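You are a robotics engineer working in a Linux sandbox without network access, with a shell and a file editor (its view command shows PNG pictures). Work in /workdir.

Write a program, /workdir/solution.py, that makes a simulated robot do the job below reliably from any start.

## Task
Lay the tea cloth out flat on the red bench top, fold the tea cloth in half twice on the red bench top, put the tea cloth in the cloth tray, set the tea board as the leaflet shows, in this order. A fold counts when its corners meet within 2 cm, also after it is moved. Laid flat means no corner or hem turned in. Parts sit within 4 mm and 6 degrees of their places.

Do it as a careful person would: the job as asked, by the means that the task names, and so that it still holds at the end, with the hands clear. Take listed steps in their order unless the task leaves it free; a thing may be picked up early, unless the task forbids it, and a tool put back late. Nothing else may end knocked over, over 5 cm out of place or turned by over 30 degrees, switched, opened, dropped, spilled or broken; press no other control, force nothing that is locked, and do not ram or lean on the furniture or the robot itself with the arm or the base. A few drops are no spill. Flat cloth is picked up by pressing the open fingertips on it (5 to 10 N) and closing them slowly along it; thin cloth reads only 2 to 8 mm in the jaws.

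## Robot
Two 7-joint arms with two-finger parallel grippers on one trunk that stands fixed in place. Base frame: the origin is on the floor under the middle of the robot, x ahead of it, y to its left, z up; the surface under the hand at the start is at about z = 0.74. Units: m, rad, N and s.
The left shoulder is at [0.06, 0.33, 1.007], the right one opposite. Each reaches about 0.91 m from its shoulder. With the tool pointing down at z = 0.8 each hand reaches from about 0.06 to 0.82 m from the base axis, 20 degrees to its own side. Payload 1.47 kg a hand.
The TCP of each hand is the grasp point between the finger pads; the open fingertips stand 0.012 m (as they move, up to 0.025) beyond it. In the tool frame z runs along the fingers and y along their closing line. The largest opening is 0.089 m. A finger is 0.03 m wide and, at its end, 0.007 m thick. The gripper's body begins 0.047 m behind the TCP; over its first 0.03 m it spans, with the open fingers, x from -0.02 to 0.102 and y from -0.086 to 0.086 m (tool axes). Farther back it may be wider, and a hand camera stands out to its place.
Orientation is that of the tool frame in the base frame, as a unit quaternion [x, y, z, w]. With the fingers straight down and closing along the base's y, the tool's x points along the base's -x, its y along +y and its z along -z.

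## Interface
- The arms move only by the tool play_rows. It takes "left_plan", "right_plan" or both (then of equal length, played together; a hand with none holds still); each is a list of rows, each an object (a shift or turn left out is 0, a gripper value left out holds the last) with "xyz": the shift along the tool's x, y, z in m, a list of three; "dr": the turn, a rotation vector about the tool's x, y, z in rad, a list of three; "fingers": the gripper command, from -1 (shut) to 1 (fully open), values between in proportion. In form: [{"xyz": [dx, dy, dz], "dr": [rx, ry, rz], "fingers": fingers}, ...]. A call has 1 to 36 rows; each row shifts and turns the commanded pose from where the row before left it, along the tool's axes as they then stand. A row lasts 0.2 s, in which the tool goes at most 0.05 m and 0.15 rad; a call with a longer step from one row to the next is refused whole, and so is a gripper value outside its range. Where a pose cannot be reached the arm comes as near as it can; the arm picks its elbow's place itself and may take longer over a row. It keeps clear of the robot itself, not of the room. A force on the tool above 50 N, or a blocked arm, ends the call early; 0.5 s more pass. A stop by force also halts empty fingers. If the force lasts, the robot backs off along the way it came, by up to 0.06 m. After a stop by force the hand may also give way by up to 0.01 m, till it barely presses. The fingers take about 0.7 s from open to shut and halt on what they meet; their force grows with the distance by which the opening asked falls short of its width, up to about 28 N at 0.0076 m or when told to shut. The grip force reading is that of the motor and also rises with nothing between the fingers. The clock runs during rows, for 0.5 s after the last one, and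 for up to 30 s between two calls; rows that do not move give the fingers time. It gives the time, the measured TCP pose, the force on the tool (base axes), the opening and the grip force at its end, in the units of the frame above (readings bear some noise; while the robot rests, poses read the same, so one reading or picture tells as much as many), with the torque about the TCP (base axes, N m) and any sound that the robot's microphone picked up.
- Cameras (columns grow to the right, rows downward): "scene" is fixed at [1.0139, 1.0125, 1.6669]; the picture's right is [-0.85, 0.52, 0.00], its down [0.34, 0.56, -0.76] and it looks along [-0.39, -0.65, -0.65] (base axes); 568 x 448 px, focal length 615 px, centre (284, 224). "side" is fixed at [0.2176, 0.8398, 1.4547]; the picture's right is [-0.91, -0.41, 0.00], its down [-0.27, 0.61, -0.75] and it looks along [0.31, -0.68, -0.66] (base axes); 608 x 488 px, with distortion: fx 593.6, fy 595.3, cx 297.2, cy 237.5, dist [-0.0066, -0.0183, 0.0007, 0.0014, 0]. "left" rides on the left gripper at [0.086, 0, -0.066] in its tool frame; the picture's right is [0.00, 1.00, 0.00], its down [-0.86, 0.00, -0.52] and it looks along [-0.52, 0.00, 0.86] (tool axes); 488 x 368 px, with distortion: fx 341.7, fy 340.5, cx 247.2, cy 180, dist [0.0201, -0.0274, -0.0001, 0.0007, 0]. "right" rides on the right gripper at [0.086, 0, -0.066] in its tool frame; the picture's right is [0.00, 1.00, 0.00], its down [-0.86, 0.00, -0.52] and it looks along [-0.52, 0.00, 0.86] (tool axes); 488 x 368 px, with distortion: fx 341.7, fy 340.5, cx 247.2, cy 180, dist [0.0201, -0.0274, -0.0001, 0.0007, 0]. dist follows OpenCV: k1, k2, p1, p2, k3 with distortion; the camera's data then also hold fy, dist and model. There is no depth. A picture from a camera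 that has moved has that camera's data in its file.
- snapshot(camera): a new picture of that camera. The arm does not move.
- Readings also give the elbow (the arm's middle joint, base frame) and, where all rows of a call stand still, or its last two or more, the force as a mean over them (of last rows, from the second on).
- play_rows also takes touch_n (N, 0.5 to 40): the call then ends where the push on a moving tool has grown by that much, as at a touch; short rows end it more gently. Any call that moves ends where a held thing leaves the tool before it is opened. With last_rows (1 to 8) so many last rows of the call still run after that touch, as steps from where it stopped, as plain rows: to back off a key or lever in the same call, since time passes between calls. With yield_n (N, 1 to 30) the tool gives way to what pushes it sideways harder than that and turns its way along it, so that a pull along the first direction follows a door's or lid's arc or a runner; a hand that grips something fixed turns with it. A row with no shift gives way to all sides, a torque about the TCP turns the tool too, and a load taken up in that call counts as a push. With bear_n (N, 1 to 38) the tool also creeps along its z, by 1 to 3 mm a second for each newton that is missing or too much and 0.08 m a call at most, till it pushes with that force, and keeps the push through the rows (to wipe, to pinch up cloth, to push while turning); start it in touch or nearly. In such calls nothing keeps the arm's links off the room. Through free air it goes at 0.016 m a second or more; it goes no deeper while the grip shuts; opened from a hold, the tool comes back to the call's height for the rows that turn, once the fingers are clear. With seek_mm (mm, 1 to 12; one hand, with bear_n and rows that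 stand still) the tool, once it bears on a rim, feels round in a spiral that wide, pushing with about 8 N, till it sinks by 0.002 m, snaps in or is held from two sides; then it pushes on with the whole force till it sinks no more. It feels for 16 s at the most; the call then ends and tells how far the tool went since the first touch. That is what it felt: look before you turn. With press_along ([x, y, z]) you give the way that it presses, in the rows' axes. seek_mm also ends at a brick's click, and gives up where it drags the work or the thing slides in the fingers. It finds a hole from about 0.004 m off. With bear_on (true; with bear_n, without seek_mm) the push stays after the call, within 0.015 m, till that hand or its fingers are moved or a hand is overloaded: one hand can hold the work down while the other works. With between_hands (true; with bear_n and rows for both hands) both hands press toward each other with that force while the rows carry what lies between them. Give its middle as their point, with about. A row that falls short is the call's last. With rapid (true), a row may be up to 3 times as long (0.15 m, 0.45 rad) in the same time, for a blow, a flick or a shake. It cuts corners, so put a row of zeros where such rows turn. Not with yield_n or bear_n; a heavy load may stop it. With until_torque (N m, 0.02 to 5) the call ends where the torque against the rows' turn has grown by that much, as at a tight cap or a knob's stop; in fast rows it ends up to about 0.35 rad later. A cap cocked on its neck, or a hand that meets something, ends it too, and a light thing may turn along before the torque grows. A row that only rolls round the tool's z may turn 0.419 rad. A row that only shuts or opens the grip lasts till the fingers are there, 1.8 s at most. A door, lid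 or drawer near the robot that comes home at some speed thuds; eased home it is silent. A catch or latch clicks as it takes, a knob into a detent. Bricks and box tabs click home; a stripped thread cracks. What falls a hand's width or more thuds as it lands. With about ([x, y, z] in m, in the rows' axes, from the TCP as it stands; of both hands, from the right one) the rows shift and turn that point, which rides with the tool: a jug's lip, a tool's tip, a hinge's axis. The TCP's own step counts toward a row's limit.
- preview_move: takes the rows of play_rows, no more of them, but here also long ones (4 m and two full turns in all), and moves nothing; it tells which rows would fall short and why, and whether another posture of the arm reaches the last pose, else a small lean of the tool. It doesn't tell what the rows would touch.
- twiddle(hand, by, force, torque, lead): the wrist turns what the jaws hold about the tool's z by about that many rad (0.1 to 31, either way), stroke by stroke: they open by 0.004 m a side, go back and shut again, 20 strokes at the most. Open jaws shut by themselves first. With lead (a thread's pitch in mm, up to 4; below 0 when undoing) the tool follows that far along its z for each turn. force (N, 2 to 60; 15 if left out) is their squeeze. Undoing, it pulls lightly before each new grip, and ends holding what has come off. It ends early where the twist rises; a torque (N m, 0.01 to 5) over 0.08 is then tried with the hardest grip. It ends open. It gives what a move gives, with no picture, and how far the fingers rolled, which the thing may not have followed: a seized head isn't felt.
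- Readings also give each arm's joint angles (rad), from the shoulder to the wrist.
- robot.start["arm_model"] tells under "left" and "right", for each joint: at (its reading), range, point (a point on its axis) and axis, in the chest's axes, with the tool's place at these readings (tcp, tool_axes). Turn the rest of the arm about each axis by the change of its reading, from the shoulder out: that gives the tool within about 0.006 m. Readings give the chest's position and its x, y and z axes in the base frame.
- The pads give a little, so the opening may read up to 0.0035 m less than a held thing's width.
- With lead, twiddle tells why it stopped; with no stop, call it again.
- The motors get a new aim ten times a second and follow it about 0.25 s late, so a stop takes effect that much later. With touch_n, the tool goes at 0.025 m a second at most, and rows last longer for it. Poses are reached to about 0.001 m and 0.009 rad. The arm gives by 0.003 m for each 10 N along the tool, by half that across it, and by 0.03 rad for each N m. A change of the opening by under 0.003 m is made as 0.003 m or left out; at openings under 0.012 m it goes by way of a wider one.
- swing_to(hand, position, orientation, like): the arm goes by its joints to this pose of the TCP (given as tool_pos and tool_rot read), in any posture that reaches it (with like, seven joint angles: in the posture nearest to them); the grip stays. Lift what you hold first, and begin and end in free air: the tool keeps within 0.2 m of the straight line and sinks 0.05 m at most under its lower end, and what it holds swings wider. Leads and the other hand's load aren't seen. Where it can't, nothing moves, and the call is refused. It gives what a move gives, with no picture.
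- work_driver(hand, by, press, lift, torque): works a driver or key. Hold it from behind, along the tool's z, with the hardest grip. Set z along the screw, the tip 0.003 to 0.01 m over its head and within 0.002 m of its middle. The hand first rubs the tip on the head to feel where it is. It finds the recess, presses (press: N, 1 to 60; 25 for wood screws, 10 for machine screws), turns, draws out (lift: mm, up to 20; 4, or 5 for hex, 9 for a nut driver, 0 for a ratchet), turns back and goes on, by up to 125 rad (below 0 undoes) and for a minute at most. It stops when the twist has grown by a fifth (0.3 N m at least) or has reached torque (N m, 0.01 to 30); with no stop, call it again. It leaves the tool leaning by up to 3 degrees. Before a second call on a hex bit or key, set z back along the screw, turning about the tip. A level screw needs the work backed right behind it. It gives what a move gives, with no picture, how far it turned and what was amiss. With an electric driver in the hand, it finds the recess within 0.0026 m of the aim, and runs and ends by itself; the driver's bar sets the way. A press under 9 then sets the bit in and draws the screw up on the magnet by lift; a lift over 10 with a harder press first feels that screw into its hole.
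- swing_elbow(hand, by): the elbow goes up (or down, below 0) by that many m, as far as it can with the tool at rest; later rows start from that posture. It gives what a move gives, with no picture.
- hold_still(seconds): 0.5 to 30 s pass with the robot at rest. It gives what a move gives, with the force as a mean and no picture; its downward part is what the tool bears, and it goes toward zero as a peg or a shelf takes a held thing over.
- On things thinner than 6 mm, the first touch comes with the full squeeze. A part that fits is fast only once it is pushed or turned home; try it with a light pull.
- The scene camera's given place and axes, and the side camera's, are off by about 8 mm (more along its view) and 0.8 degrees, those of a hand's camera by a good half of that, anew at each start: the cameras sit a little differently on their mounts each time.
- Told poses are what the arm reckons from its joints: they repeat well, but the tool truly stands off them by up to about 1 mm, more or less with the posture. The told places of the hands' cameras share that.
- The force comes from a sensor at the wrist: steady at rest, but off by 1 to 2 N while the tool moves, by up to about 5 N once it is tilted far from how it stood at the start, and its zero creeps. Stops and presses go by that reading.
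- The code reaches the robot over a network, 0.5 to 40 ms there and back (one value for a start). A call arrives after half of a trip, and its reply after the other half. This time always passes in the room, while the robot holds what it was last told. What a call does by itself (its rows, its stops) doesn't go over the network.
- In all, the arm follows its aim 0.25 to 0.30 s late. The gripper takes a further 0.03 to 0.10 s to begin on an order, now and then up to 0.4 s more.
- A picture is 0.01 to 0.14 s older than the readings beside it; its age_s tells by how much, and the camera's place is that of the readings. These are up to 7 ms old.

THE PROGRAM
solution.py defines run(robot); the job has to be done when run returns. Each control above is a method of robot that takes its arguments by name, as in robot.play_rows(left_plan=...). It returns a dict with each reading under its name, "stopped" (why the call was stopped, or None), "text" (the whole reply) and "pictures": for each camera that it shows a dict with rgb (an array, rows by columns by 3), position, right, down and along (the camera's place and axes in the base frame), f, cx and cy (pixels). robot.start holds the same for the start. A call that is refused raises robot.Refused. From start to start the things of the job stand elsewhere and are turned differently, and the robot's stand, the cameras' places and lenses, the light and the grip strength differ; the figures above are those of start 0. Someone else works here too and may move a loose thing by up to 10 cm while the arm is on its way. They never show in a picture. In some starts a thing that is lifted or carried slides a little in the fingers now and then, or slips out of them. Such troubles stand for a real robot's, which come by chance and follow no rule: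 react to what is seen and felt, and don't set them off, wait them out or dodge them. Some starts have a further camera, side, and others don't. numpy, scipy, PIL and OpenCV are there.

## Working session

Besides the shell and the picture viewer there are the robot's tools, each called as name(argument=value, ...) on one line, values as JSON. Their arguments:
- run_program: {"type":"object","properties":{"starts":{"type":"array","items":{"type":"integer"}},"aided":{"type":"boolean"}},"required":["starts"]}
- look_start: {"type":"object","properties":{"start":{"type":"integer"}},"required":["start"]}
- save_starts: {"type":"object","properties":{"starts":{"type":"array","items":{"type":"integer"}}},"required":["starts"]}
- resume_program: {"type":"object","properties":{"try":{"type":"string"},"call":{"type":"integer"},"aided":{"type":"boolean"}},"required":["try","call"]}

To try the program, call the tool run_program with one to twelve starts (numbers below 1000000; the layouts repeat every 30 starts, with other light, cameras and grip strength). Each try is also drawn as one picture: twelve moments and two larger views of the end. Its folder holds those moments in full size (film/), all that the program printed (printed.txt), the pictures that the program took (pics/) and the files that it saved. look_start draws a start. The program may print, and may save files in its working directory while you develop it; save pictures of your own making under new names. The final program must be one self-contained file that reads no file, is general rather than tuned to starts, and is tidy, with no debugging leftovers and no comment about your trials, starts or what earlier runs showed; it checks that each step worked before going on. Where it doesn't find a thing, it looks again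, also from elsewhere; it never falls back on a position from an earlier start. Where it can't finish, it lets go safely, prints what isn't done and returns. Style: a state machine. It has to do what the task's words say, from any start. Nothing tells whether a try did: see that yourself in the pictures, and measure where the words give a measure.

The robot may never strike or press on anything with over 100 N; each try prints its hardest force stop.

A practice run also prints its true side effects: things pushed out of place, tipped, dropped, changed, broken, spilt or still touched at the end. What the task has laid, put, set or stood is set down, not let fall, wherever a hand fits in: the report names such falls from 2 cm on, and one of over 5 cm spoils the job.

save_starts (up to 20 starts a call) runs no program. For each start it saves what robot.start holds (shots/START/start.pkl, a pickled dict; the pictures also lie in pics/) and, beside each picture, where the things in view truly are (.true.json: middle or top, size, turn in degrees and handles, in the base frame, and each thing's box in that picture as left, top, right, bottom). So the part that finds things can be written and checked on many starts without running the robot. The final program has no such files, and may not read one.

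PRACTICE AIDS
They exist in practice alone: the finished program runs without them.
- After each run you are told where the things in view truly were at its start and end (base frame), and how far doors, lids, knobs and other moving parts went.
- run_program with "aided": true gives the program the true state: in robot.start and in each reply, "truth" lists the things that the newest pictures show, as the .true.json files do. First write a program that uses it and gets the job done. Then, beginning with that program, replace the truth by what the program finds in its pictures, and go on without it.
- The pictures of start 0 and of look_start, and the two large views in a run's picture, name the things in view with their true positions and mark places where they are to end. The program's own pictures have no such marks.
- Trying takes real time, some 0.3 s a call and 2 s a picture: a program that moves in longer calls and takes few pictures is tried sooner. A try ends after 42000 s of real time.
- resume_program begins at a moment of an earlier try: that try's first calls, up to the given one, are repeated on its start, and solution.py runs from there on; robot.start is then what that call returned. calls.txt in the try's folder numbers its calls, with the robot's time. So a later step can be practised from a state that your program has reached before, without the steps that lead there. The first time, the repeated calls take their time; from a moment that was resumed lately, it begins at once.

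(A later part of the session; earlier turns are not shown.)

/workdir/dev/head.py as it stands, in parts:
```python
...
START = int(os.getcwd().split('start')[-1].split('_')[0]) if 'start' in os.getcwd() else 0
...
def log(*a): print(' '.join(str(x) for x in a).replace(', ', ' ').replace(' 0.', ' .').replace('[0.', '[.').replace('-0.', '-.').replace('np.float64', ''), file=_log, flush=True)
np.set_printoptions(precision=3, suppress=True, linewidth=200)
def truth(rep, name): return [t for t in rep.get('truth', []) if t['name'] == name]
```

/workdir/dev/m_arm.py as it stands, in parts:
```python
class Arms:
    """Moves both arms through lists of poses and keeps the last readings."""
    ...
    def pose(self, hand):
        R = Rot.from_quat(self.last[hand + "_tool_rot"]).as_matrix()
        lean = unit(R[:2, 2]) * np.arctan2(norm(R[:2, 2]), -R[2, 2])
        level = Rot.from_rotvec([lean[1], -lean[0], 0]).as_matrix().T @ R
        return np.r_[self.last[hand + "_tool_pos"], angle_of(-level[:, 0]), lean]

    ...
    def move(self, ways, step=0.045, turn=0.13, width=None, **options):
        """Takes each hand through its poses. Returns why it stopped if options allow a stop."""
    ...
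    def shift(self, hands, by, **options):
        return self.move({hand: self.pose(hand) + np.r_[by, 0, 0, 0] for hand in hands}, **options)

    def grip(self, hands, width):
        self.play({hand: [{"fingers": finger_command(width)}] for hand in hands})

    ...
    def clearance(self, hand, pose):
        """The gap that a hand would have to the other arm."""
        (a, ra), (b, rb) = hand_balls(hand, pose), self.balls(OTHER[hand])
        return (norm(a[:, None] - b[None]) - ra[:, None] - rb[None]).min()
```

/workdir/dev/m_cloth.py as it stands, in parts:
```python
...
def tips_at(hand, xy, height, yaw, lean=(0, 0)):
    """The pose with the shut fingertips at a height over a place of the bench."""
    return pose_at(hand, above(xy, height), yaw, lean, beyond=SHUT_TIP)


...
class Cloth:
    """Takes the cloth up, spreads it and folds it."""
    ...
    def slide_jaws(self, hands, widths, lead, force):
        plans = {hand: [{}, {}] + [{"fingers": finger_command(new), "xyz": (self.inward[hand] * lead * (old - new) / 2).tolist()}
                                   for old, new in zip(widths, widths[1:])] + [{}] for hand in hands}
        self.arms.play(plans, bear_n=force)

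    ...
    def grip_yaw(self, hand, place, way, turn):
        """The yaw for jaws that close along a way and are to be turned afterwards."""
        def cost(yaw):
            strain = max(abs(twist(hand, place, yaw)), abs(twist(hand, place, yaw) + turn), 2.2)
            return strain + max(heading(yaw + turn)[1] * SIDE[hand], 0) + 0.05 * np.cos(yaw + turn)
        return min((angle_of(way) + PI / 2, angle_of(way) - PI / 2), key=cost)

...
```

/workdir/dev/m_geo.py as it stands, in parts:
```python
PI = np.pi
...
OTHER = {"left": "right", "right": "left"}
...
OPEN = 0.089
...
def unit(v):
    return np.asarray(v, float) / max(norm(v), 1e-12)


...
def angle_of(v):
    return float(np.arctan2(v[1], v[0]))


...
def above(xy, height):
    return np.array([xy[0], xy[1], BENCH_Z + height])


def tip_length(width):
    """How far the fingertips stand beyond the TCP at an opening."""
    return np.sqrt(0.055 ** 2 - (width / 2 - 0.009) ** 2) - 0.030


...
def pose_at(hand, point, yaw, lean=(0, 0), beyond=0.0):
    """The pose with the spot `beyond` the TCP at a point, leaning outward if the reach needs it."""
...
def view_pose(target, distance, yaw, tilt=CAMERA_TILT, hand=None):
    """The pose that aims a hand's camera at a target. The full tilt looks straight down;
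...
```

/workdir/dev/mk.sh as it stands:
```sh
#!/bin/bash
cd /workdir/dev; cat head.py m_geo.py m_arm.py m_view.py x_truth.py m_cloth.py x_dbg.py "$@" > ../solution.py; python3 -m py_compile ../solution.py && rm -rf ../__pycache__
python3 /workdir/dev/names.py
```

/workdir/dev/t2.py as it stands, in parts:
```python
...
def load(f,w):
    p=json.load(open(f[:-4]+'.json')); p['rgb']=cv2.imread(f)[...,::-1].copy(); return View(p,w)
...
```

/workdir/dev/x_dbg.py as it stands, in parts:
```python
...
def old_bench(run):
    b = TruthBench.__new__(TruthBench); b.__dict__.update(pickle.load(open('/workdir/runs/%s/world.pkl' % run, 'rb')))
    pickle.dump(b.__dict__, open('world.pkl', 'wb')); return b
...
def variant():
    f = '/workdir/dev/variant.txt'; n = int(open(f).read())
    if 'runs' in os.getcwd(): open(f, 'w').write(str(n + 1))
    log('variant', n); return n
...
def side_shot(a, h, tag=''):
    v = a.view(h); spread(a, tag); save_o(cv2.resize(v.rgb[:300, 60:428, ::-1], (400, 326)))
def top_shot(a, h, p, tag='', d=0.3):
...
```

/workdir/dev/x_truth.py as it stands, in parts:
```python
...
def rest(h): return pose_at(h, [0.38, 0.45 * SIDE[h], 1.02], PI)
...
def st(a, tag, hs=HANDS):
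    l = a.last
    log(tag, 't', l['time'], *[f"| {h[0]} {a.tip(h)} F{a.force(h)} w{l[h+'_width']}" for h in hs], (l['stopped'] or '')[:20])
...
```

View /workdir/view/a.png

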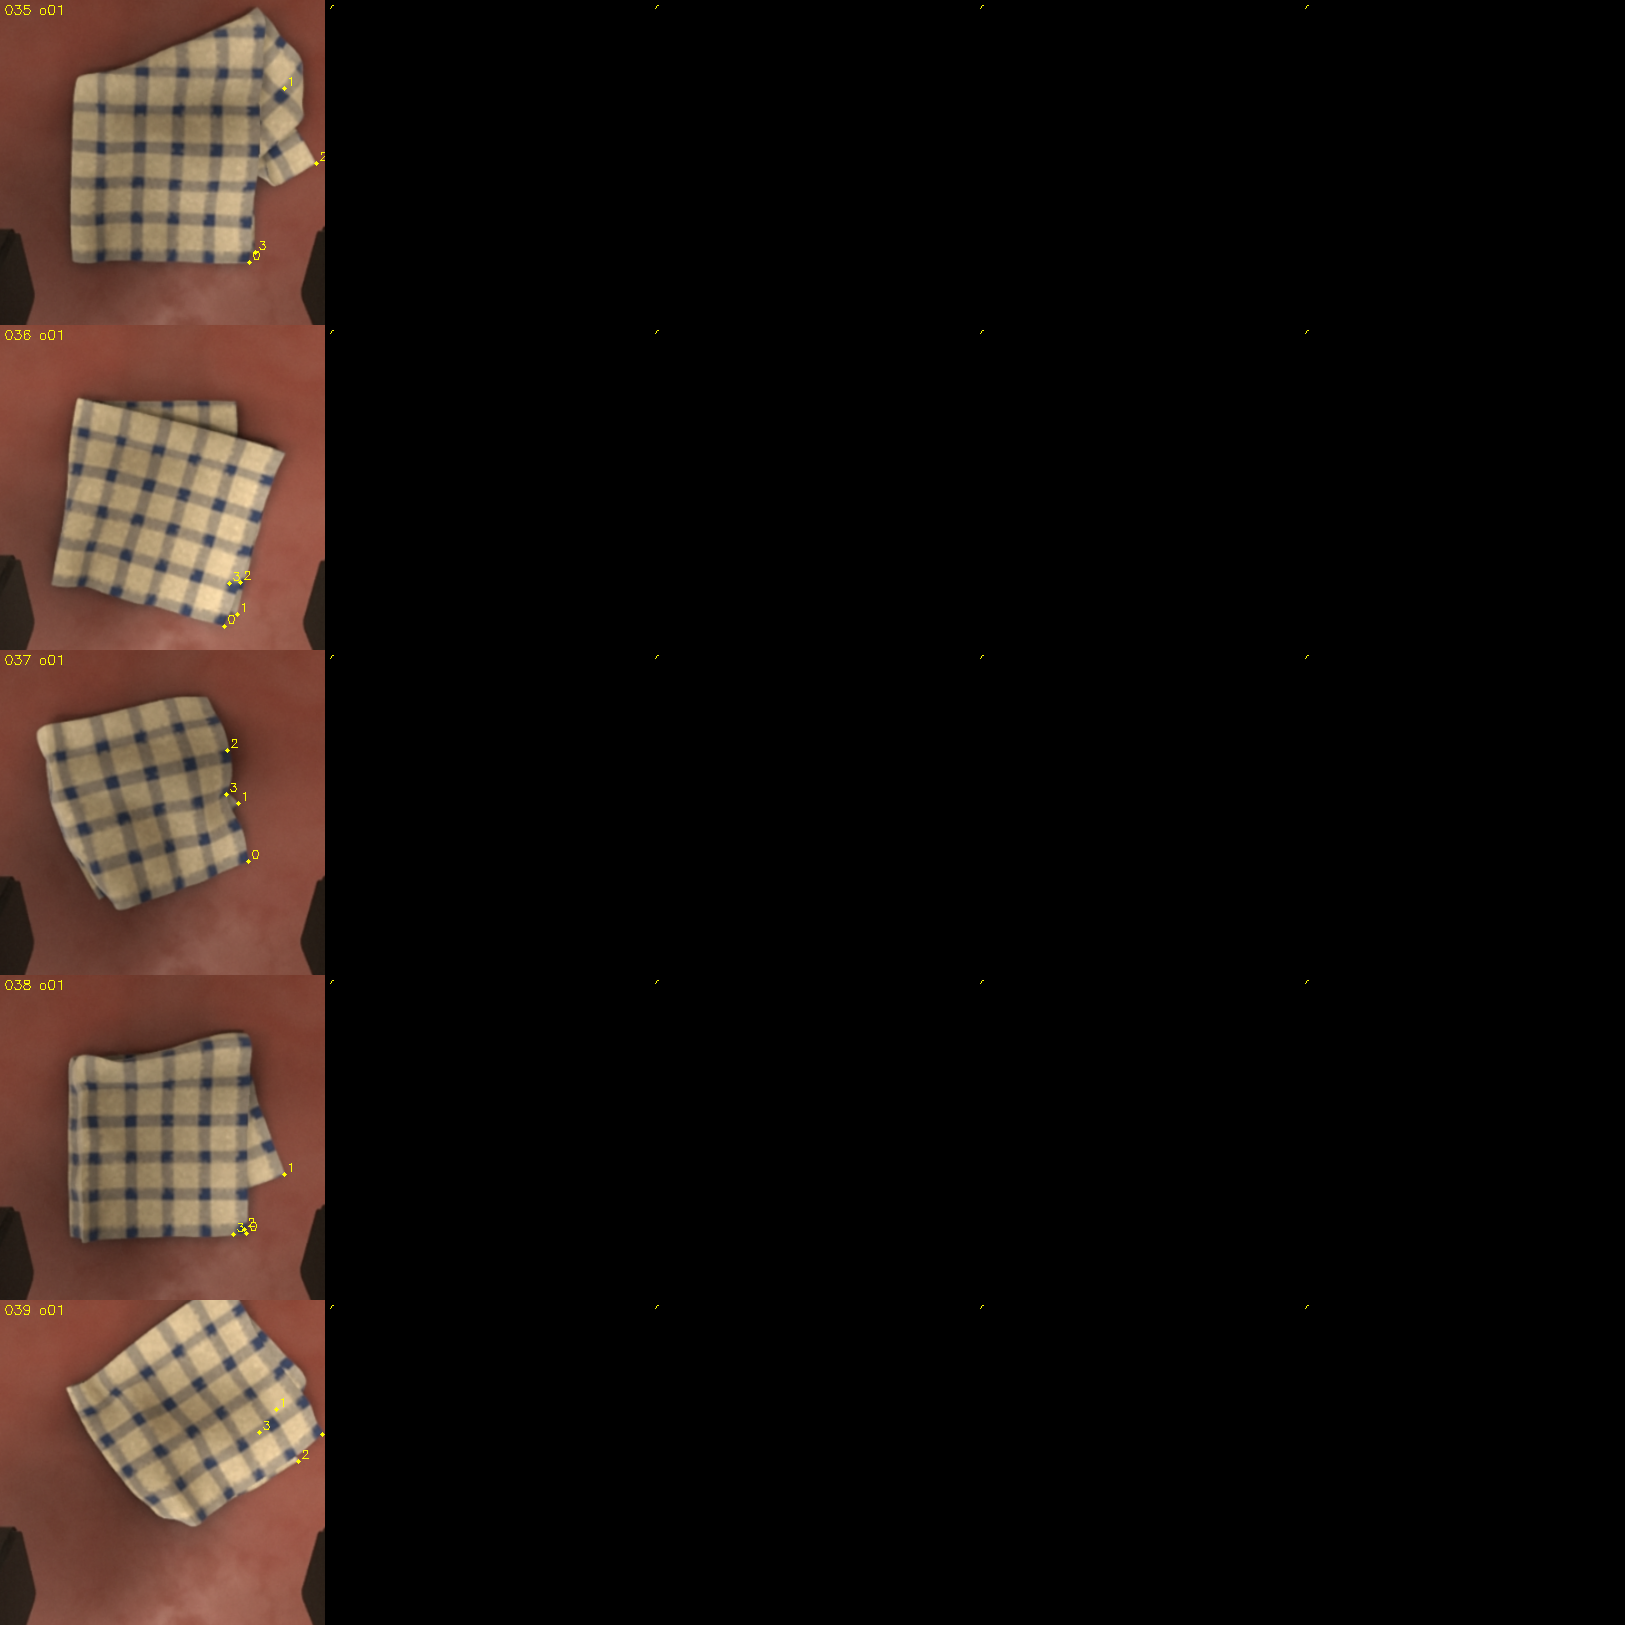

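```bash
cd /workdir; cat dev/x_dbg.py dev/x_truth.py dev/m_view.py dev/e20.py
```

```text
def dbg(f, *args): return f(*args)
def save_o(im):
    save_o.n += 1; cv2.imwrite('o%02d.png' % save_o.n, im)
save_o.n = 0
def show_sight(self, v, s):
    G = self.grid; a = self.arms; C = cl(a)
    im = v.plan(G, BENCH_Z + 0.002)[0][::-1, ::-1, ::-1].copy()
    def px(p): return tuple(np.round(np.array(G.shape) - 1 - (p[:2] - G.low) / G.cell).astype(int)[::-1].tolist())
    for k in s.corners:
        for e, l in k.hems: cv2.line(im, px(k.at), px(k.at + e * l), (0, 255, 0) if k.skew < 0.22 else (255, 128, 0), 1)
    if C is not None:
        for k, q in enumerate(C): cv2.circle(im, px(q), 4, (0, 255, 255), 1); cv2.putText(im, str(k), px(q + 0.005), 0, 0.5, (0, 255, 255), 1)
        t = truth(a.shot, 'tea cloth')[0]
        cv2.putText(im, 'open %.2f top %.3f A %.2f' % (t['lies_open'], t['top_z'], s.area / .295 ** 2), (5, 390), 0, 0.6, (0, 255, 255), 1)
    save_o(im); log('  o%d' % save_o.n, 'sides', s.sides, 'area %.3f' % (s.area / .295 ** 2), 'cuts', s.cuts, 'true', C is not None and norm(C - np.roll(C, 1, 0)), C is not None and norm(C[:2] - C[2:]))
def check_tip(self, views, tip):
    a = self.arms; C = cl(a)
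    check_tip.n += 1
    pickle.dump(([(v.__dict__, p) for v, p in views], tip, C, self.zone), open('tip%d.pkl' % check_tip.n, 'wb'))
    if C is None: return tip
    p = views[-1][1]; C = (C - hung_at(p, np.zeros(3))) @ Rot.from_euler('z', p[3]).as_matrix(); tip = np.zeros(3) if tip is None else tip; c = C[np.argmin(norm(C - tip))]; log('tip', tip, 'err', tip - c, 'depths', np.sort(-C[:, 2]))
    return tip if norm(tip - c) < 0.035 else C[np.argmin(C[:, 2])]
check_tip.n = 0
class TruthBench:
    def __init__(self, a, clear=True):
        W, free, self.room, self.parts = truth_world(a)
        self.zone, half = choose_zone(free, self.parts)
        self.heap = np.array(truth(W, 'tea cloth')[0]['centre'][:2]); self.near = truth(W, 'red bench top')[0]['top'][0] - 0.395
        P = MAP.points(); L = truth(W, 'leaflet')
        m = rect_mask(L[0]) & (abs(P[..., 1] - self.zone[1]) < 0.2) if L else np.zeros(MAP.shape, bool)
        self.far = P[m][:, 0].min() if m.any() else 1.0
        self.W = W; log('near', self.near, 'far', self.far)
        if clear: clear_zone(a, self.zone, self.room, self.parts, self.heap)
        pickle.dump(self.__dict__, open('world.pkl', 'wb'))
    def open_cells(self, G):
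        ok = MAP.sample(self.room, G.points()) > 0.004
        for k, p in self.parts: ok &= norm(G.points() - p) > 0.05
        return ok
def old_bench(run):
    b = TruthBench.__new__(TruthBench); b.__dict__.update(pickle.load(open('/workdir/runs/%s/world.pkl' % run, 'rb')))
    pickle.dump(b.__dict__, open('world.pkl', 'wb')); return b
def run(robot):
    try: go(robot)
    except Exception:
        import traceback; log(traceback.format_exc()[-600:])
def variant():
    f = '/workdir/dev/variant.txt'; n = int(open(f).read())
    if 'runs' in os.getcwd(): open(f, 'w').write(str(n + 1))
    log('variant', n); return n
def spread(a, tag=''):
    t = truth(a.shot, 'tea cloth')
    if not t: return log(tag, 'not seen')
    C = np.array(t[0]['own_corners']); D = C[:, None] - C[None]
    log(tag, 'max2d %.0f max3d %.0f' % (1000 * norm(D[..., :2]).max(), 1000 * norm(D).max()), np.round(1000 * (C - [*C.mean(0)[:2], .74])).astype(int).tolist(), 'top', t[0]['top_z'])
def side_shot(a, h, tag=''):
    v = a.view(h); spread(a, tag); save_o(cv2.resize(v.rgb[:300, 60:428, ::-1], (400, 326)))
def top_shot(a, h, p, tag='', d=0.3):
    a.move({h: view_pose(above(p, 0), d, PI, hand=h)}, width=OPEN); v = a.view(h); spread(a, tag)
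    G = Grid(np.asarray(p) - 0.13, np.asarray(p) + 0.13, 0.0008); im = v.plan(G, BENCH_Z + 0.005)[0][::-1, ::-1, ::-1].copy()
    for t in truth(a.shot, 'tea cloth'):
        for k, q in enumerate(np.array(t['own_corners'])):
            q = v.ground(v.project(q), BENCH_Z + 0.005); px = tuple(np.round(np.array(G.shape) - 1 - (q[:2] - G.low) / G.cell).astype(int)[::-1].tolist())
            cv2.circle(im, px, 2, (0, 255, 255), -1); cv2.putText(im, str(k), (px[0] + 3, px[1] - 3), 0, 0.4, (0, 255, 255), 1)
    save_o(im); return v
KIND = {'tasting cup': 'cup', 'brewing pot': 'pot', 'tea strainer': 'strainer', 'pot lid': 'lid', 'leaf caddy': 'caddy'}
SIZE = {'cup': (0.044, 0.038), 'pot': (0.058, 0.062), 'strainer': (0.058, 0.045), 'lid': (0.051, 0.03), 'caddy': (0.044, 0.064)}
MAP = Grid([0.1, -0.95], [1.2, 1.15], 0.005)
def rect_mask(t, grow=0):
    c = np.array(t.get('centre', t.get('top'))[:2]); u = heading(np.radians(t['yaw'])); P = MAP.points() - c
    return (abs(P @ u) < t['size'][0] / 2 + grow) & (abs(P @ across(u)) < t['size'][1] / 2 + grow)
def reach(hand, xy): return norm(np.asarray(xy)[..., :2] - SHOULDER[hand][:2])
def truth_world(a):
    T = []
    def add(rep):
        for t in rep['truth']:
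            k = t.get('centre', t.get('top'))
            if not any(u['name'] == t['name'] and norm(np.subtract(u.get('centre', u.get('top')), k)) < .02 for u in T): T.append(t)
    add(a.robot.start)
    a.swing('left', pose_at('left', [0.40, 0.42, 1.1], PI)); a.swing('right', pose_at('right', [0.40, -0.3, 1.1], PI))
    if not any(t['name'] == 'leaflet' for t in T) or len([t for t in T if t['name'] in KIND]) < 8 or not any(t['name'] == 'cloth tray' for t in T):
        a.move({'left': view_pose([0.72, 0.3, BENCH_Z], 0.62, PI, 0.95), 'right': view_pose([0.65, -0.12, BENCH_Z], 0.62, PI, 0.95)})
        for h in HANDS: a.view(h); add(a.shot)
        a.move({'left': pose_at('left', [0.40, 0.42, 1.1], PI), 'right': pose_at('right', [0.40, -0.3, 1.1], PI)})
    W = {'truth': T}
    free = rect_mask(truth(W, 'red bench top')[0])
    for t in T:
        if t['name'] in ('leaflet', 'cloth tray', 'tea board'): free &= ~rect_mask(t)
    log('leaflet', truth(W, 'leaflet'))
    room = ndimage.distance_transform_edt(free) * MAP.cell
    parts = [[KIND[t['name']], np.array(t['centre'][:2])] for t in T if t['name'] in KIND]
    return W, free, room, parts
def choose_zone(free, parts):
    box = ndimage.distance_transform_cdt(free, 'chessboard') * MAP.cell
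    P = MAP.points()
    cost = 8 * np.maximum(0.21 - box, 0)
    for h in HANDS: cost += 6 * np.maximum(reach(h, P + [0.15, SIDE[h] * 0.06]) - 0.70, 0)
    cost += 0.5 * norm(P - [0.48, 0.0])
    for k, p in parts: cost += 0.03 * (abs(P - p).max(-1) < 0.25)
    i = np.unravel_index(np.argmin(cost), cost.shape); log('zone', P[i], box[i])
    return P[i], box[i]
def clear_zone(a, zone, room, parts, heap):
    P = MAP.points()
    for part in sorted(parts, key=lambda p: p[1][1]):
        kind, p = part
        if abs(p - zone).max() > 0.245 and norm(p - heap) > 0.17: continue
        best = (9, None, None)
        for h in HANDS:
            if reach(h, p) > 0.70: continue
            ok = (room > 0.05) & (abs(P - zone).max(-1) > 0.26) & (reach(h, P) < 0.68) & (reach(h, P) > 0.25) & (norm(P - heap) > 0.19)
            for k, q in parts:
                if q is not p: ok &= norm(P - q) > 0.08
            cost = np.where(ok, norm(P - p) + 0.3 * reach(h, p), 9); i = np.unravel_index(np.argmin(cost), cost.shape)
            if cost[i] < best[0]: best = (cost[i], h, P[i])
        _, h, q = best; d, ht = SIZE[kind]; log('move', kind, p, h, q)
        others = np.array([r for k, r in parts if r is not p] + [heap])
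        def yaw_for(p):
            return max(easy_yaw(h, p) + np.arange(-1.5, 1.6, 0.25), key=lambda y: min(0.06, min(norm(others - p - s * 0.045 * across(heading(y))).min() for s in (-1, 1))) - 0.002 * abs(twist(h, p, y)))
        z = max(ht - 0.01, 0.03); y0, y1 = yaw_for(p), yaw_for(q)
        a.move({h: [pose_at(h, above(p, 0.13), y0), pose_at(h, above(p, z), y0)]}, width=d + 0.024)
        a.grip([h], 0)
        w0 = a.width(h)
        try: a.move({h: [pose_at(h, above(p, z + 0.07), y0), pose_at(h, above(q, z + 0.07), y1), pose_at(h, above(q, z + 0.02), y1), pose_at(h, above(q, z + 0.0005), y1)]})
        except Trouble as e:
            log('SLIP', w0, e, a.pose(h)); a.move({h: view_pose(above(p, 0), 0.3, PI)}, width=OPEN); a.view(h)
            t = min((t for t in a.shot['truth'] if KIND.get(t['name']) == kind), key=lambda t: norm(np.array(t['centre'][:2]) - p)); log(t)
            part[1] = np.array(t['centre'][:2]); return clear_zone(a, zone, room, parts, heap)
        log('   w', a.width(h))
        a.grip([h], d + 0.024)
        a.move({h: pose_at(h, above(q, 0.14), y1)})
        if h == 'left' or q[1] > -0.2: a.move({h: rest(h)})
        part[1] = q
    a.move({h: rest(h) for h in HANDS})
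def rest(h): return pose_at(h, [0.38, 0.45 * SIDE[h], 1.02], PI)
def cl(a):
    t = truth(a.shot, 'tea cloth')
    if t: log('   cloth', np.array(t[0]['own_corners']).tolist(), 'open', t[0]['lies_open'], 'top', t[0]['top_z'])
    return np.array(t[0]['own_corners']) if t else None
def st(a, tag, hs=HANDS):
    l = a.last
    log(tag, 't', l['time'], *[f"| {h[0]} {a.tip(h)} F{a.force(h)} w{l[h+'_width']}" for h in hs], (l['stopped'] or '')[:20])
def scene(a):
    a.shot = a.robot.snapshot(camera='scene'); return cl(a)
class View:
    """One picture of a hand's camera, with its geometry."""

    def __init__(self, picture, width, mount=np.zeros(6)):
        self.rgb = picture["rgb"]
        self.told = np.array(picture["position"], float), np.array([picture["right"], picture["down"], picture["along"]], float).T
        self.seat(mount)
        self.K = np.array([[picture["f"], 0, picture["cx"]], [0, picture.get("fy", picture["f"]), picture["cy"]], [0, 0, 1.0]])
        self.dist = np.array(picture.get("dist", np.zeros(5)), float)
        self.clear = np.full(self.rgb.shape[:2], 255, np.uint8)
        end = tip_length(width) + 0.003
        for side in (-1, 1):
            box = [[x, side * (width / 2 + y), z] for x in (-0.018, 0.018)
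                   for y, z in ((-0.003, end), (0.011, end), (-0.003, -0.05), (0.034, -0.05))]
            outline = self.pixels((np.array(box) - CAMERA_AT) @ CAMERA_AXES)
            cv2.fillConvexPoly(self.clear, cv2.convexHull(outline.astype(np.int32)), 0)

    def seat(self, mount):
        """Corrects the told place of the camera by a shift and a turn in its own axes."""
        eye, axes = self.told
        self.eye, self.axes = eye + axes @ mount[:3], axes @ Rot.from_rotvec(mount[3:]).as_matrix()
        return self

    def hide(self, centres, radii):
        """Marks what lies behind these balls as not shown."""
        seen = (centres - self.eye) @ self.axes
        for spot, pixel, radius in zip(seen, self.pixels(seen), radii):
            if spot[2] > 0.03 and norm(spot[:2]) < 1.1 * spot[2] + radius:
                size = self.K[0, 0] * radius * norm(spot) / spot[2] ** 2
                cv2.circle(self.clear, tuple(int(v) for v in pixel), int(size), 0, -1)

    def pixels(self, seen):
        depth = np.maximum(seen[..., 2], 1e-3)
        x, y = seen[..., 0] / depth, seen[..., 1] / depth
        r = np.minimum(x * x + y * y, 1.2)
        k1, k2, p1, p2, k3 = self.dist
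        gain = 1 + r * (k1 + r * (k2 + r * k3))
        u = x * gain + 2 * p1 * x * y + p2 * (r + 2 * x * x)
        v = y * gain + p1 * (r + 2 * y * y) + 2 * p2 * x * y
        return np.stack([self.K[0, 0] * u + self.K[0, 2], self.K[1, 1] * v + self.K[1, 2]], -1)

    def project(self, points):
        return self.pixels((np.asarray(points, float) - self.eye) @ self.axes)

    def ground(self, pixels, z):
        """Where the rays through the pixels meet the level z."""
        pixels = np.asarray(pixels, float)
        flat = cv2.undistortPoints(pixels.reshape(-1, 1, 2), self.K, self.dist).reshape(-1, 2)
        rays = np.c_[flat, np.ones(len(flat))] @ self.axes.T
        return (self.eye + rays * ((z - self.eye[2]) / rays[:, 2])[:, None]).reshape(pixels.shape[:-1] + (3,))

    def plan(self, grid, z, image=None):
        """The picture drawn onto a level grid, and which cells it shows."""
        pixels = self.project(np.dstack([grid.points(), np.full(grid.shape, z)])).astype(np.float32)
        return (cv2.remap(self.rgb if image is None else image, pixels, None, cv2.INTER_LINEAR),
                cv2.remap(self.clear, pixels, None, cv2.INTER_NEAREST) > 0)


class Grid:
    """Square cells over a part of the bench; rows run along x and columns along y."""

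    def __init__(self, low, high, cell):
        self.low, self.cell = np.asarray(low, float), cell
        self.shape = tuple(np.ceil((np.asarray(high) - self.low) / cell).astype(int))

    def points(self):
        return self.low + self.cell * np.moveaxis(np.indices(self.shape), 0, -1)

    def polygon(self, corners):
        index = np.rint(16 * (np.asarray(corners)[:, ::-1] - self.low[::-1]) / self.cell).astype(np.int32)
        return cv2.fillPoly(np.zeros(self.shape, np.uint8), [index], 1, shift=4) > 0

    def sample(self, image, points, outside=0.0):
        index = (np.asarray(points, float)[..., :2] - self.low) / self.cell
        values = ndimage.map_coordinates(image, index.reshape(-1, 2).T, output=np.float32, order=1, cval=outside)
        return values.reshape(index.shape[:-1])


def tints(rgb, blur=0.8):
    """Green over red, blue over green, and brightness, all as logarithms."""
    level = np.log(cv2.GaussianBlur(rgb.astype(np.float32), (0, 0), blur) + 6)
    return level[..., 1] - level[..., 0], level[..., 2] - level[..., 1], level.mean(-1)


def fit_mount(views, marks, z):
    """Finds the camera's seat on its mount that makes all views agree about marks on a level.
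    marks holds a pixel for each view and mark, or NaN. Returns the seat and the typical misfit."""
    seen = np.isfinite(marks[..., 0])
    marks, seen = marks[:, seen.sum(0) > 1], seen[:, seen.sum(0) > 1]

    def misfit(mount):
        places = np.array([view.seat(mount).ground(np.nan_to_num(pixels), z)[:, :2] for view, pixels in zip(views, marks)])
        means = (places * seen[..., None]).sum(0) / seen.sum(0)[:, None]
        return (places - means)[seen].ravel()

    spread = np.r_[0.004, 0.004, 0.008, 0.008, 0.008, 0.008]
    fit = optimize.least_squares(lambda x: np.r_[misfit(x * spread) / 0.0005, x], np.zeros(6), loss="soft_l1")
    return fit.x * spread, np.median(abs(misfit(fit.x * spread)))
def line_fold(c, ends, way, yaws, outs, w, end_shift, trail, lean, tag):
    a = c.arms; H = list(ends)
    a.move({k: [pose_at(k, above(ends[k] - 0.25 * outs[k], 0.13), yaws[k], outs[k]), pose_at(k, above(ends[k], 0.04), yaws[k], outs[k], tip_length(w))] for k in H}, width=w)
    for k in H: a.shift([k], [0, 0, -0.048], step=0.005, touch_n=3); c.inward[k] = np.zeros(3)
    c.slide_jaws(H, np.r_[np.arange(w, 0.0125, -0.006), 0], 0, 9); a.shift(H, [0, 0, 0.01]); log(tag, 'widths', [round(1000 * a.width(k), 1) for k in H])
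    track = lay_track(0.149 - w / 2 + 0.008, 0.03)
    P = {k: [tips_at(k, ends[k] + end_shift + trail * far, max(high, 0.02), yaws[k], outs[k] + trail * lean * (1 - (high - 0.01) / track[0][1])) for far, high in track] for k in H}
    a.move({k: [tips_at(k, a.tip(k), 0.19, yaws[k], outs[k]), P[k][0] + [0, 0, 0.03, 0, 0, 0], P[k][0]] for k in H}, step=0.03)
    a.shot = a.robot.snapshot(camera='scene'); spread(a, 'hang')
    a.move({k: P[k][1:] for k in H}, step=0.02)
    a.grip(H, 0.016)
    a.move({k: [P[k][-1] - np.r_[0.03 * rotation(P[k][-1])[:, 2], 0, 0, 0], tips_at(k, ends[k] + end_shift - 0.04 * trail - 0.25 * outs[k], 0.13, yaws[k], outs[k])] for k in H}, step=0.02)
    for k in H[::-1]: a.move({k: rest(k)})
def go(robot):
    a = Arms(robot); b = old_bench('017_start%d' % START); c = Cloth(a, b); V = variant()
    a.mounts = pickle.load(open('/workdir/runs/020_start54/mounts.pkl', 'rb'))
    w1, w2 = [(0.04, 0.06), (0.046, 0.046), (0.034, 0.04)][V]
    X, Y = np.eye(2); Z = np.zeros(2)
    line_fold(c, {'left': np.array([0.5045, 0.176]), 'right': np.array([0.5055, -0.094])}, X, {'left': -PI / 2, 'right': PI / 2}, {h: Z for h in HANDS}, w1, -0.02 * X, -X, 0.8, 'first')
    a.move({'right': [view_pose(above([0.47, -0.1], 0.1), 0.2, PI / 2, -0.5), view_pose(above([0.47, -0.1], 0.01), 0.2, PI / 2, -0.45)]}, width=OPEN)
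    v = a.view('right'); spread(a, 'once'); save_o(cv2.resize(v.rgb[::-1, ::-1, ::-1][70:270, 124:364], None, fx=1.6, fy=1.6)); a.move({'right': rest('right')})
    s = c.look('left', distance=0.45); a.move({'left': rest('left')})
    M = (s.quad + np.roll(s.quad, 1, 0)) / 2; far, near = M[np.argmax(M[:, 0])], M[np.argmin(M[:, 0])]; u = unit(far - near)
    line_fold(c, {'left': far - 0.012 * u, 'right': near + 0.012 * u}, across(u), {'left': angle_of(-u), 'right': angle_of(u)}, {'left': -0.2 * u, 'right': 0.2 * u}, w2, 0.08 * Y, -across(u), 0.7, 'second')
    top_shot(a, 'left', (far + near) / 2 + 0.03 * Y, 'end')
```

```bash
cd /workdir
cat > dev/e22.py <<'E'
def face_grip(c, taker, edge, inward, wide=0.08, narrow=0.05, depth=0.02):
    a = c.arms; maker = OTHER[taker]
    place = edge + 0.052 * inward; yaw = angle_of(-inward); lean = -0.15 * inward
    tyaw = c.grip_yaw(taker, edge, inward, 0)
    def low(xy, z): return pose_at(taker, above(xy, z), tyaw, 0.85 * inward, tip_length(0.03))
    a.move({maker: [pose_at(maker, above(place + 0.02 * inward, 0.13), yaw, lean), pose_at(maker, above(place, 0.04), yaw, lean, tip_length(wide))]}, width=wide)
    a.shift([maker], [0, 0, -0.048], step=0.005, touch_n=3); c.inward[maker] = np.zeros(3)
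    c.slide_jaws([maker], np.arange(wide, narrow - 0.001, -0.006), 0, 9)
    a.move({taker: [low(edge - 0.05 * inward, 0.12), low(edge - 0.03 * inward, 0.03), low(edge - 0.02 * inward, 0.0185)]}, width=0.03)
    side_shot(a, taker, 'tunnel')
    log('gap', a.clearance(taker, low(edge + depth * inward, 0.0185)))
    a.move({taker: low(edge + depth * inward, 0.0185)}, step=0.008)
    st(a, 'in'); a.grip([taker], 0); st(a, 'shut'); side_shot(a, taker, 'shut')
    a.move({maker: [a.pose(maker) + [0, 0, 0.05, 0, 0, 0], pose_at(maker, above(place + 0.1 * inward, 0.18), yaw, lean)]})
    return tyaw
def go(robot):
    a = Arms(robot); b = old_bench('017_start%d' % START); c = Cloth(a, b); V = variant()
    a.mounts = pickle.load(open('/workdir/runs/020_start54/mounts.pkl', 'rb'))
    X, Y = np.eye(2)
    first, last = np.array([0.429, 0.187]), np.array([0.429, -0.110]); u = unit(last - first)
    high, endlean, narrow = [(0.10, 0.3, 0.05), (0.07, 0.3, 0.044), (0.12, 0.5, 0.056)][V]
    yaw = face_grip(c, 'left', first, u, narrow=narrow)
    a.move({'right': [rest('right'), view_pose(above([0.43, 0.0], 0.03), 0.3, PI / 2 + 0.3, -0.3)]}, width=OPEN)
    p, q = first + 0.02 * u, last - 0.017 * u
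    way = [tips_at('left', (p + q) / 2 + (p - q) / 2 * np.cos(t), 0.018 + (high - 0.018) * np.sin(t), yaw, u * (0.85 - (0.85 + endlean) * min(t / 2.2, 1))) for t in np.linspace(0, PI, 9)[1:]]
    a.move({'left': way[:4]}, step=0.02); side_shot(a, 'right', 'mid'); a.move({'right': rest('right')})
    a.move({'left': way[4:]}, step=0.02); side_shot(a, 'left', 'down'); st(a, 'down')
    a.grip(['left'], 0.016)
    a.move({'left': [tips_at('left', q + 0.035 * u, 0.016, yaw, -u * endlean), tips_at('left', q + 0.04 * u, 0.1, yaw, -u * endlean)]}, step=0.015)
    top_shot(a, 'left', [0.43, -0.03], 'end')
E
echo 0 > dev/variant.txt; dev/mk.sh e22.py; python3 dev/mock.py 54 2>&1 | tail -8; cat dev/variant.txt; cat dev/rows.sh
```

```text
in t 21.599999999999998 | l [.429 .167 .758] F[. . .] w0.03 | r [.429 .136 .733] F[. . .] w0.04999999999999997 
shut t 22.299999999999997 | l [.429 .167 .759] F[. . .] w0.003 | r [.429 .136 .733] F[. . .] w0.04999999999999997 
shut max2d 417 max3d 417 [[147 148 2] [147 -148 2] [-147 -148 2] [-147 148 2]] top .742
mid max2d 417 max3d 417 [[147 148 2] [147 -148 2] [-147 -148 2] [-147 148 2]] top .742
down max2d 417 max3d 417 [[147 148 2] [147 -148 2] [-147 -148 2] [-147 148 2]] top .742
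down t 37.199999999999996 | l [ .429 -.093  .758] F[. . .] w0.003 | r [ .38  -.45   1.008] F[. . .] w0.089 
end max2d 417 max3d 417 [[147 148 2] [147 -148 2] [-147 -148 2] [-147 148 2]] top .742
calls 15 time 41.699999999999996
0
#!/bin/bash
# rows.sh N cols scale : logs and o*.png of the newest N runs
cd /workdir; D=$(ls -d runs/* | tail -$1)
for d in $D; do echo "== $d"; sed -E 's/([0-9]\.[0-9]{3})[0-9]+/\1/g; s/ (\.[0-9]{4})[0-9]+/ \1/g; s/array//g' $d/log.txt | cut -c1-170; done
python3 - $2 $3 $D <<'P'
import sys,glob,cv2,numpy as np; sys.path.insert(0,'/workdir/dev'); from mont import mont
cols=int(sys.argv[1]); F=[];L=[]
for d in sys.argv[3:]:
    f=sorted(glob.glob(d+'/o*.png')); f+=['']*(-len(f)%cols); F+=f; L+=[d[5:8]+' '+x.split('/')[-1][:-4] for x in f]
mont([f if f else np.zeros((9,9,3),np.uint8) for f in F],'view/a.png',cols,float(sys.argv[2]),L)
P
```

resume_program(try="runs/033_start54", call=158, aided=true)

```text
start 54: the program ran to its end; ended at 327 s after 6 calls; force stops 1, the hardest at 50 N; side effects: tc case is still touched; tc cloth is still touched; picture: runs/040_start54/film.png
truly, at the start (base frame, m): tea cloth middle [0.564, 0.074, 0.756], its own corners [[0.572, 0.166, 0.745], [0.509, 0.107, 0.742], [0.489, 0.039, 0.751], [0.618, 0.04, 0.741]], 25% lying open; red bench top top [0.675, 0.08, 0.74], turned -90.0 degrees; tray top [0.604, 0.427, 0.745], turned -98.0 degrees; tea board middle [0.38, 0.402, 0.751], turned -89.0 degrees; brewing pot middle [0.358, -0.353, 0.771], turned -105.0 degrees; leaf caddy middle [0.76, -0.22, 0.772], turned 23.0 degrees; tasting cup middle [0.332, 0.196, 0.759], turned 97.0 degrees; tasting cup middle [0.605, -0.215, 0.759], turned 14.0 degrees; tasting cup middle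 [0.357, 0.045, 0.759], turned -95.0 degrees; tasting cup middle [0.635, -0.443, 0.759], turned -17.0 degrees; tea strainer middle [0.478, -0.196, 0.762], turned -110.0 degrees; pot lid middle [0.369, -0.26, 0.755], turned 165.0 degrees; cloth tray middle [0.604, 0.427, 0.749], turned -98.0 degrees
truly, at the end (base frame, m): tea cloth middle [0.427, 0.044, 0.746], its own corners [[0.354, -0.098, 0.748], [0.356, -0.102, 0.741], [0.367, 0.186, 0.741], [0.366, 0.187, 0.742]], 45% lying open; red bench top top [0.675, 0.08, 0.74], turned -90.0 degrees; tray top [0.604, 0.427, 0.745], turned -98.0 degrees; tea board middle [0.38, 0.402, 0.751], turned -89.0 degrees; brewing pot middle [0.358, -0.353, 0.771], turned -105.0 degrees; leaf caddy middle [0.76, -0.22, 0.772], turned 23.0 degrees; tasting cup middle [0.331, 0.582, 0.759], turned 166.0 degrees; tasting cup middle [0.605, -0.215, 0.759], turned 14.0 degrees; tasting cup middle [0.449, -0.275, 0.759], turned -123.0 degrees; tasting cup middle [0.635, -0.443, 0.759], turned -17.0 degrees; tea strainer middle [0.478, -0.196, 0.762], turned -110.0 degrees; pot lid middle [0.369, -0.26, 0.755], turned 165.0 degrees; cloth tray middle [0.604, 0.427, 0.749], turned -98.0 degrees; leaflet middle [0.875, 0.063, 0.873], turned -81.0 degrees
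```

```bash
cd /workdir; dev/rows.sh 1 5 0.8
```

```text
== runs/040_start54
variant 0
tunnel max2d 288 max3d 288 [[-7 -141 8] [-5 -145 1] [6 143 1] [5 143 2]] top .766
gap .0011
o(robot)
         ~~^^^^^^^
  File "solution.py" line 969 in go
    yaw = face_grip(c 'left' first u narrow=narrow)
  File "solution.py" line 959 in face_grip
    a.move({taker: low(edge + depth * inward .0185)} step=0.008)
    ~~~~~~^^^^^^^^^^^^^^^^^^^^^^^^^^^^^^^^^^^^^^^^^^^^^^^^^^^^^^^^^
  File "solution.py" line 180 in move
    raise Trouble("a move was stopped: " + str(stopped))
<run_path>.Trouble: a move was stopped: stopped in row 3 (left hand): the force on the tool passed its limit at 50 N (the readings are from after the stop); the commanded
```

View /workdir/view/a.png

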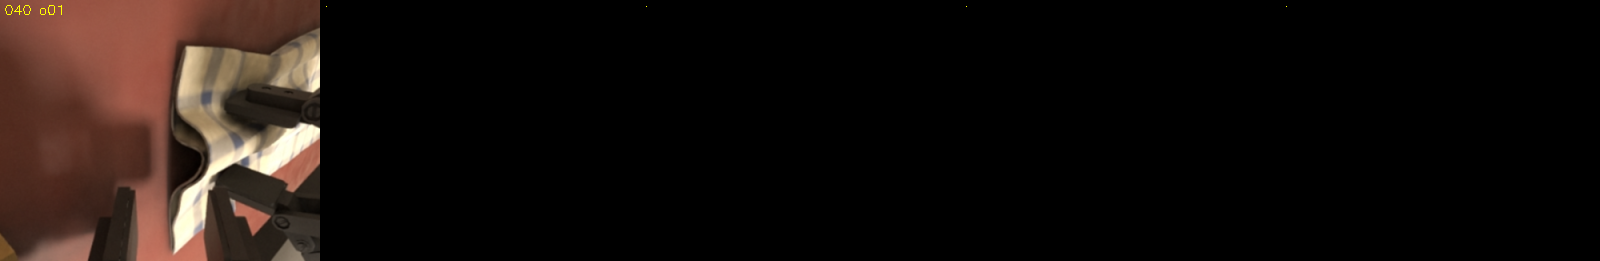

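```bash
cd /workdir; tail -8 runs/040_start54/calls.txt | cut -c1-300; ls runs/040_start54/ runs/040_start54/film runs/040_start54/pics | head -50; python3 - <<'E'
import cv2,glob
F=sorted(glob.glob('runs/040_start54/film/*'))
im=cv2.imread('runs/040_start54/film.png'); print(im.shape)
h=im.shape[0]; cv2.imwrite('view/a.png', im[int(h*0.6):])
E
```

```text
157 309.7 s snapshot
158 312.5 s play_rows
159 317.1 s play_rows
160 319.3 s play_rows
161 322.9 s play_rows
162 325.6 s play_rows
163 325.6 s snapshot
164 326.6 s play_rows
runs/040_start54/:
calls.txt
film
film.png
log.txt
o01.png
pics
printed.txt
solution.py
world.pkl

runs/040_start54/film:
00_310s.png
01_310s.png
02_310s.png
03_327s.png
04_327s.png
05_327s.png
06_327s.png
07_327s.png
08_327s.png
09_327s.png
10_327s.png
11_327s.png

runs/040_start54/pics:
202_left.json
202_left.png
(1000, 1280, 3)
```

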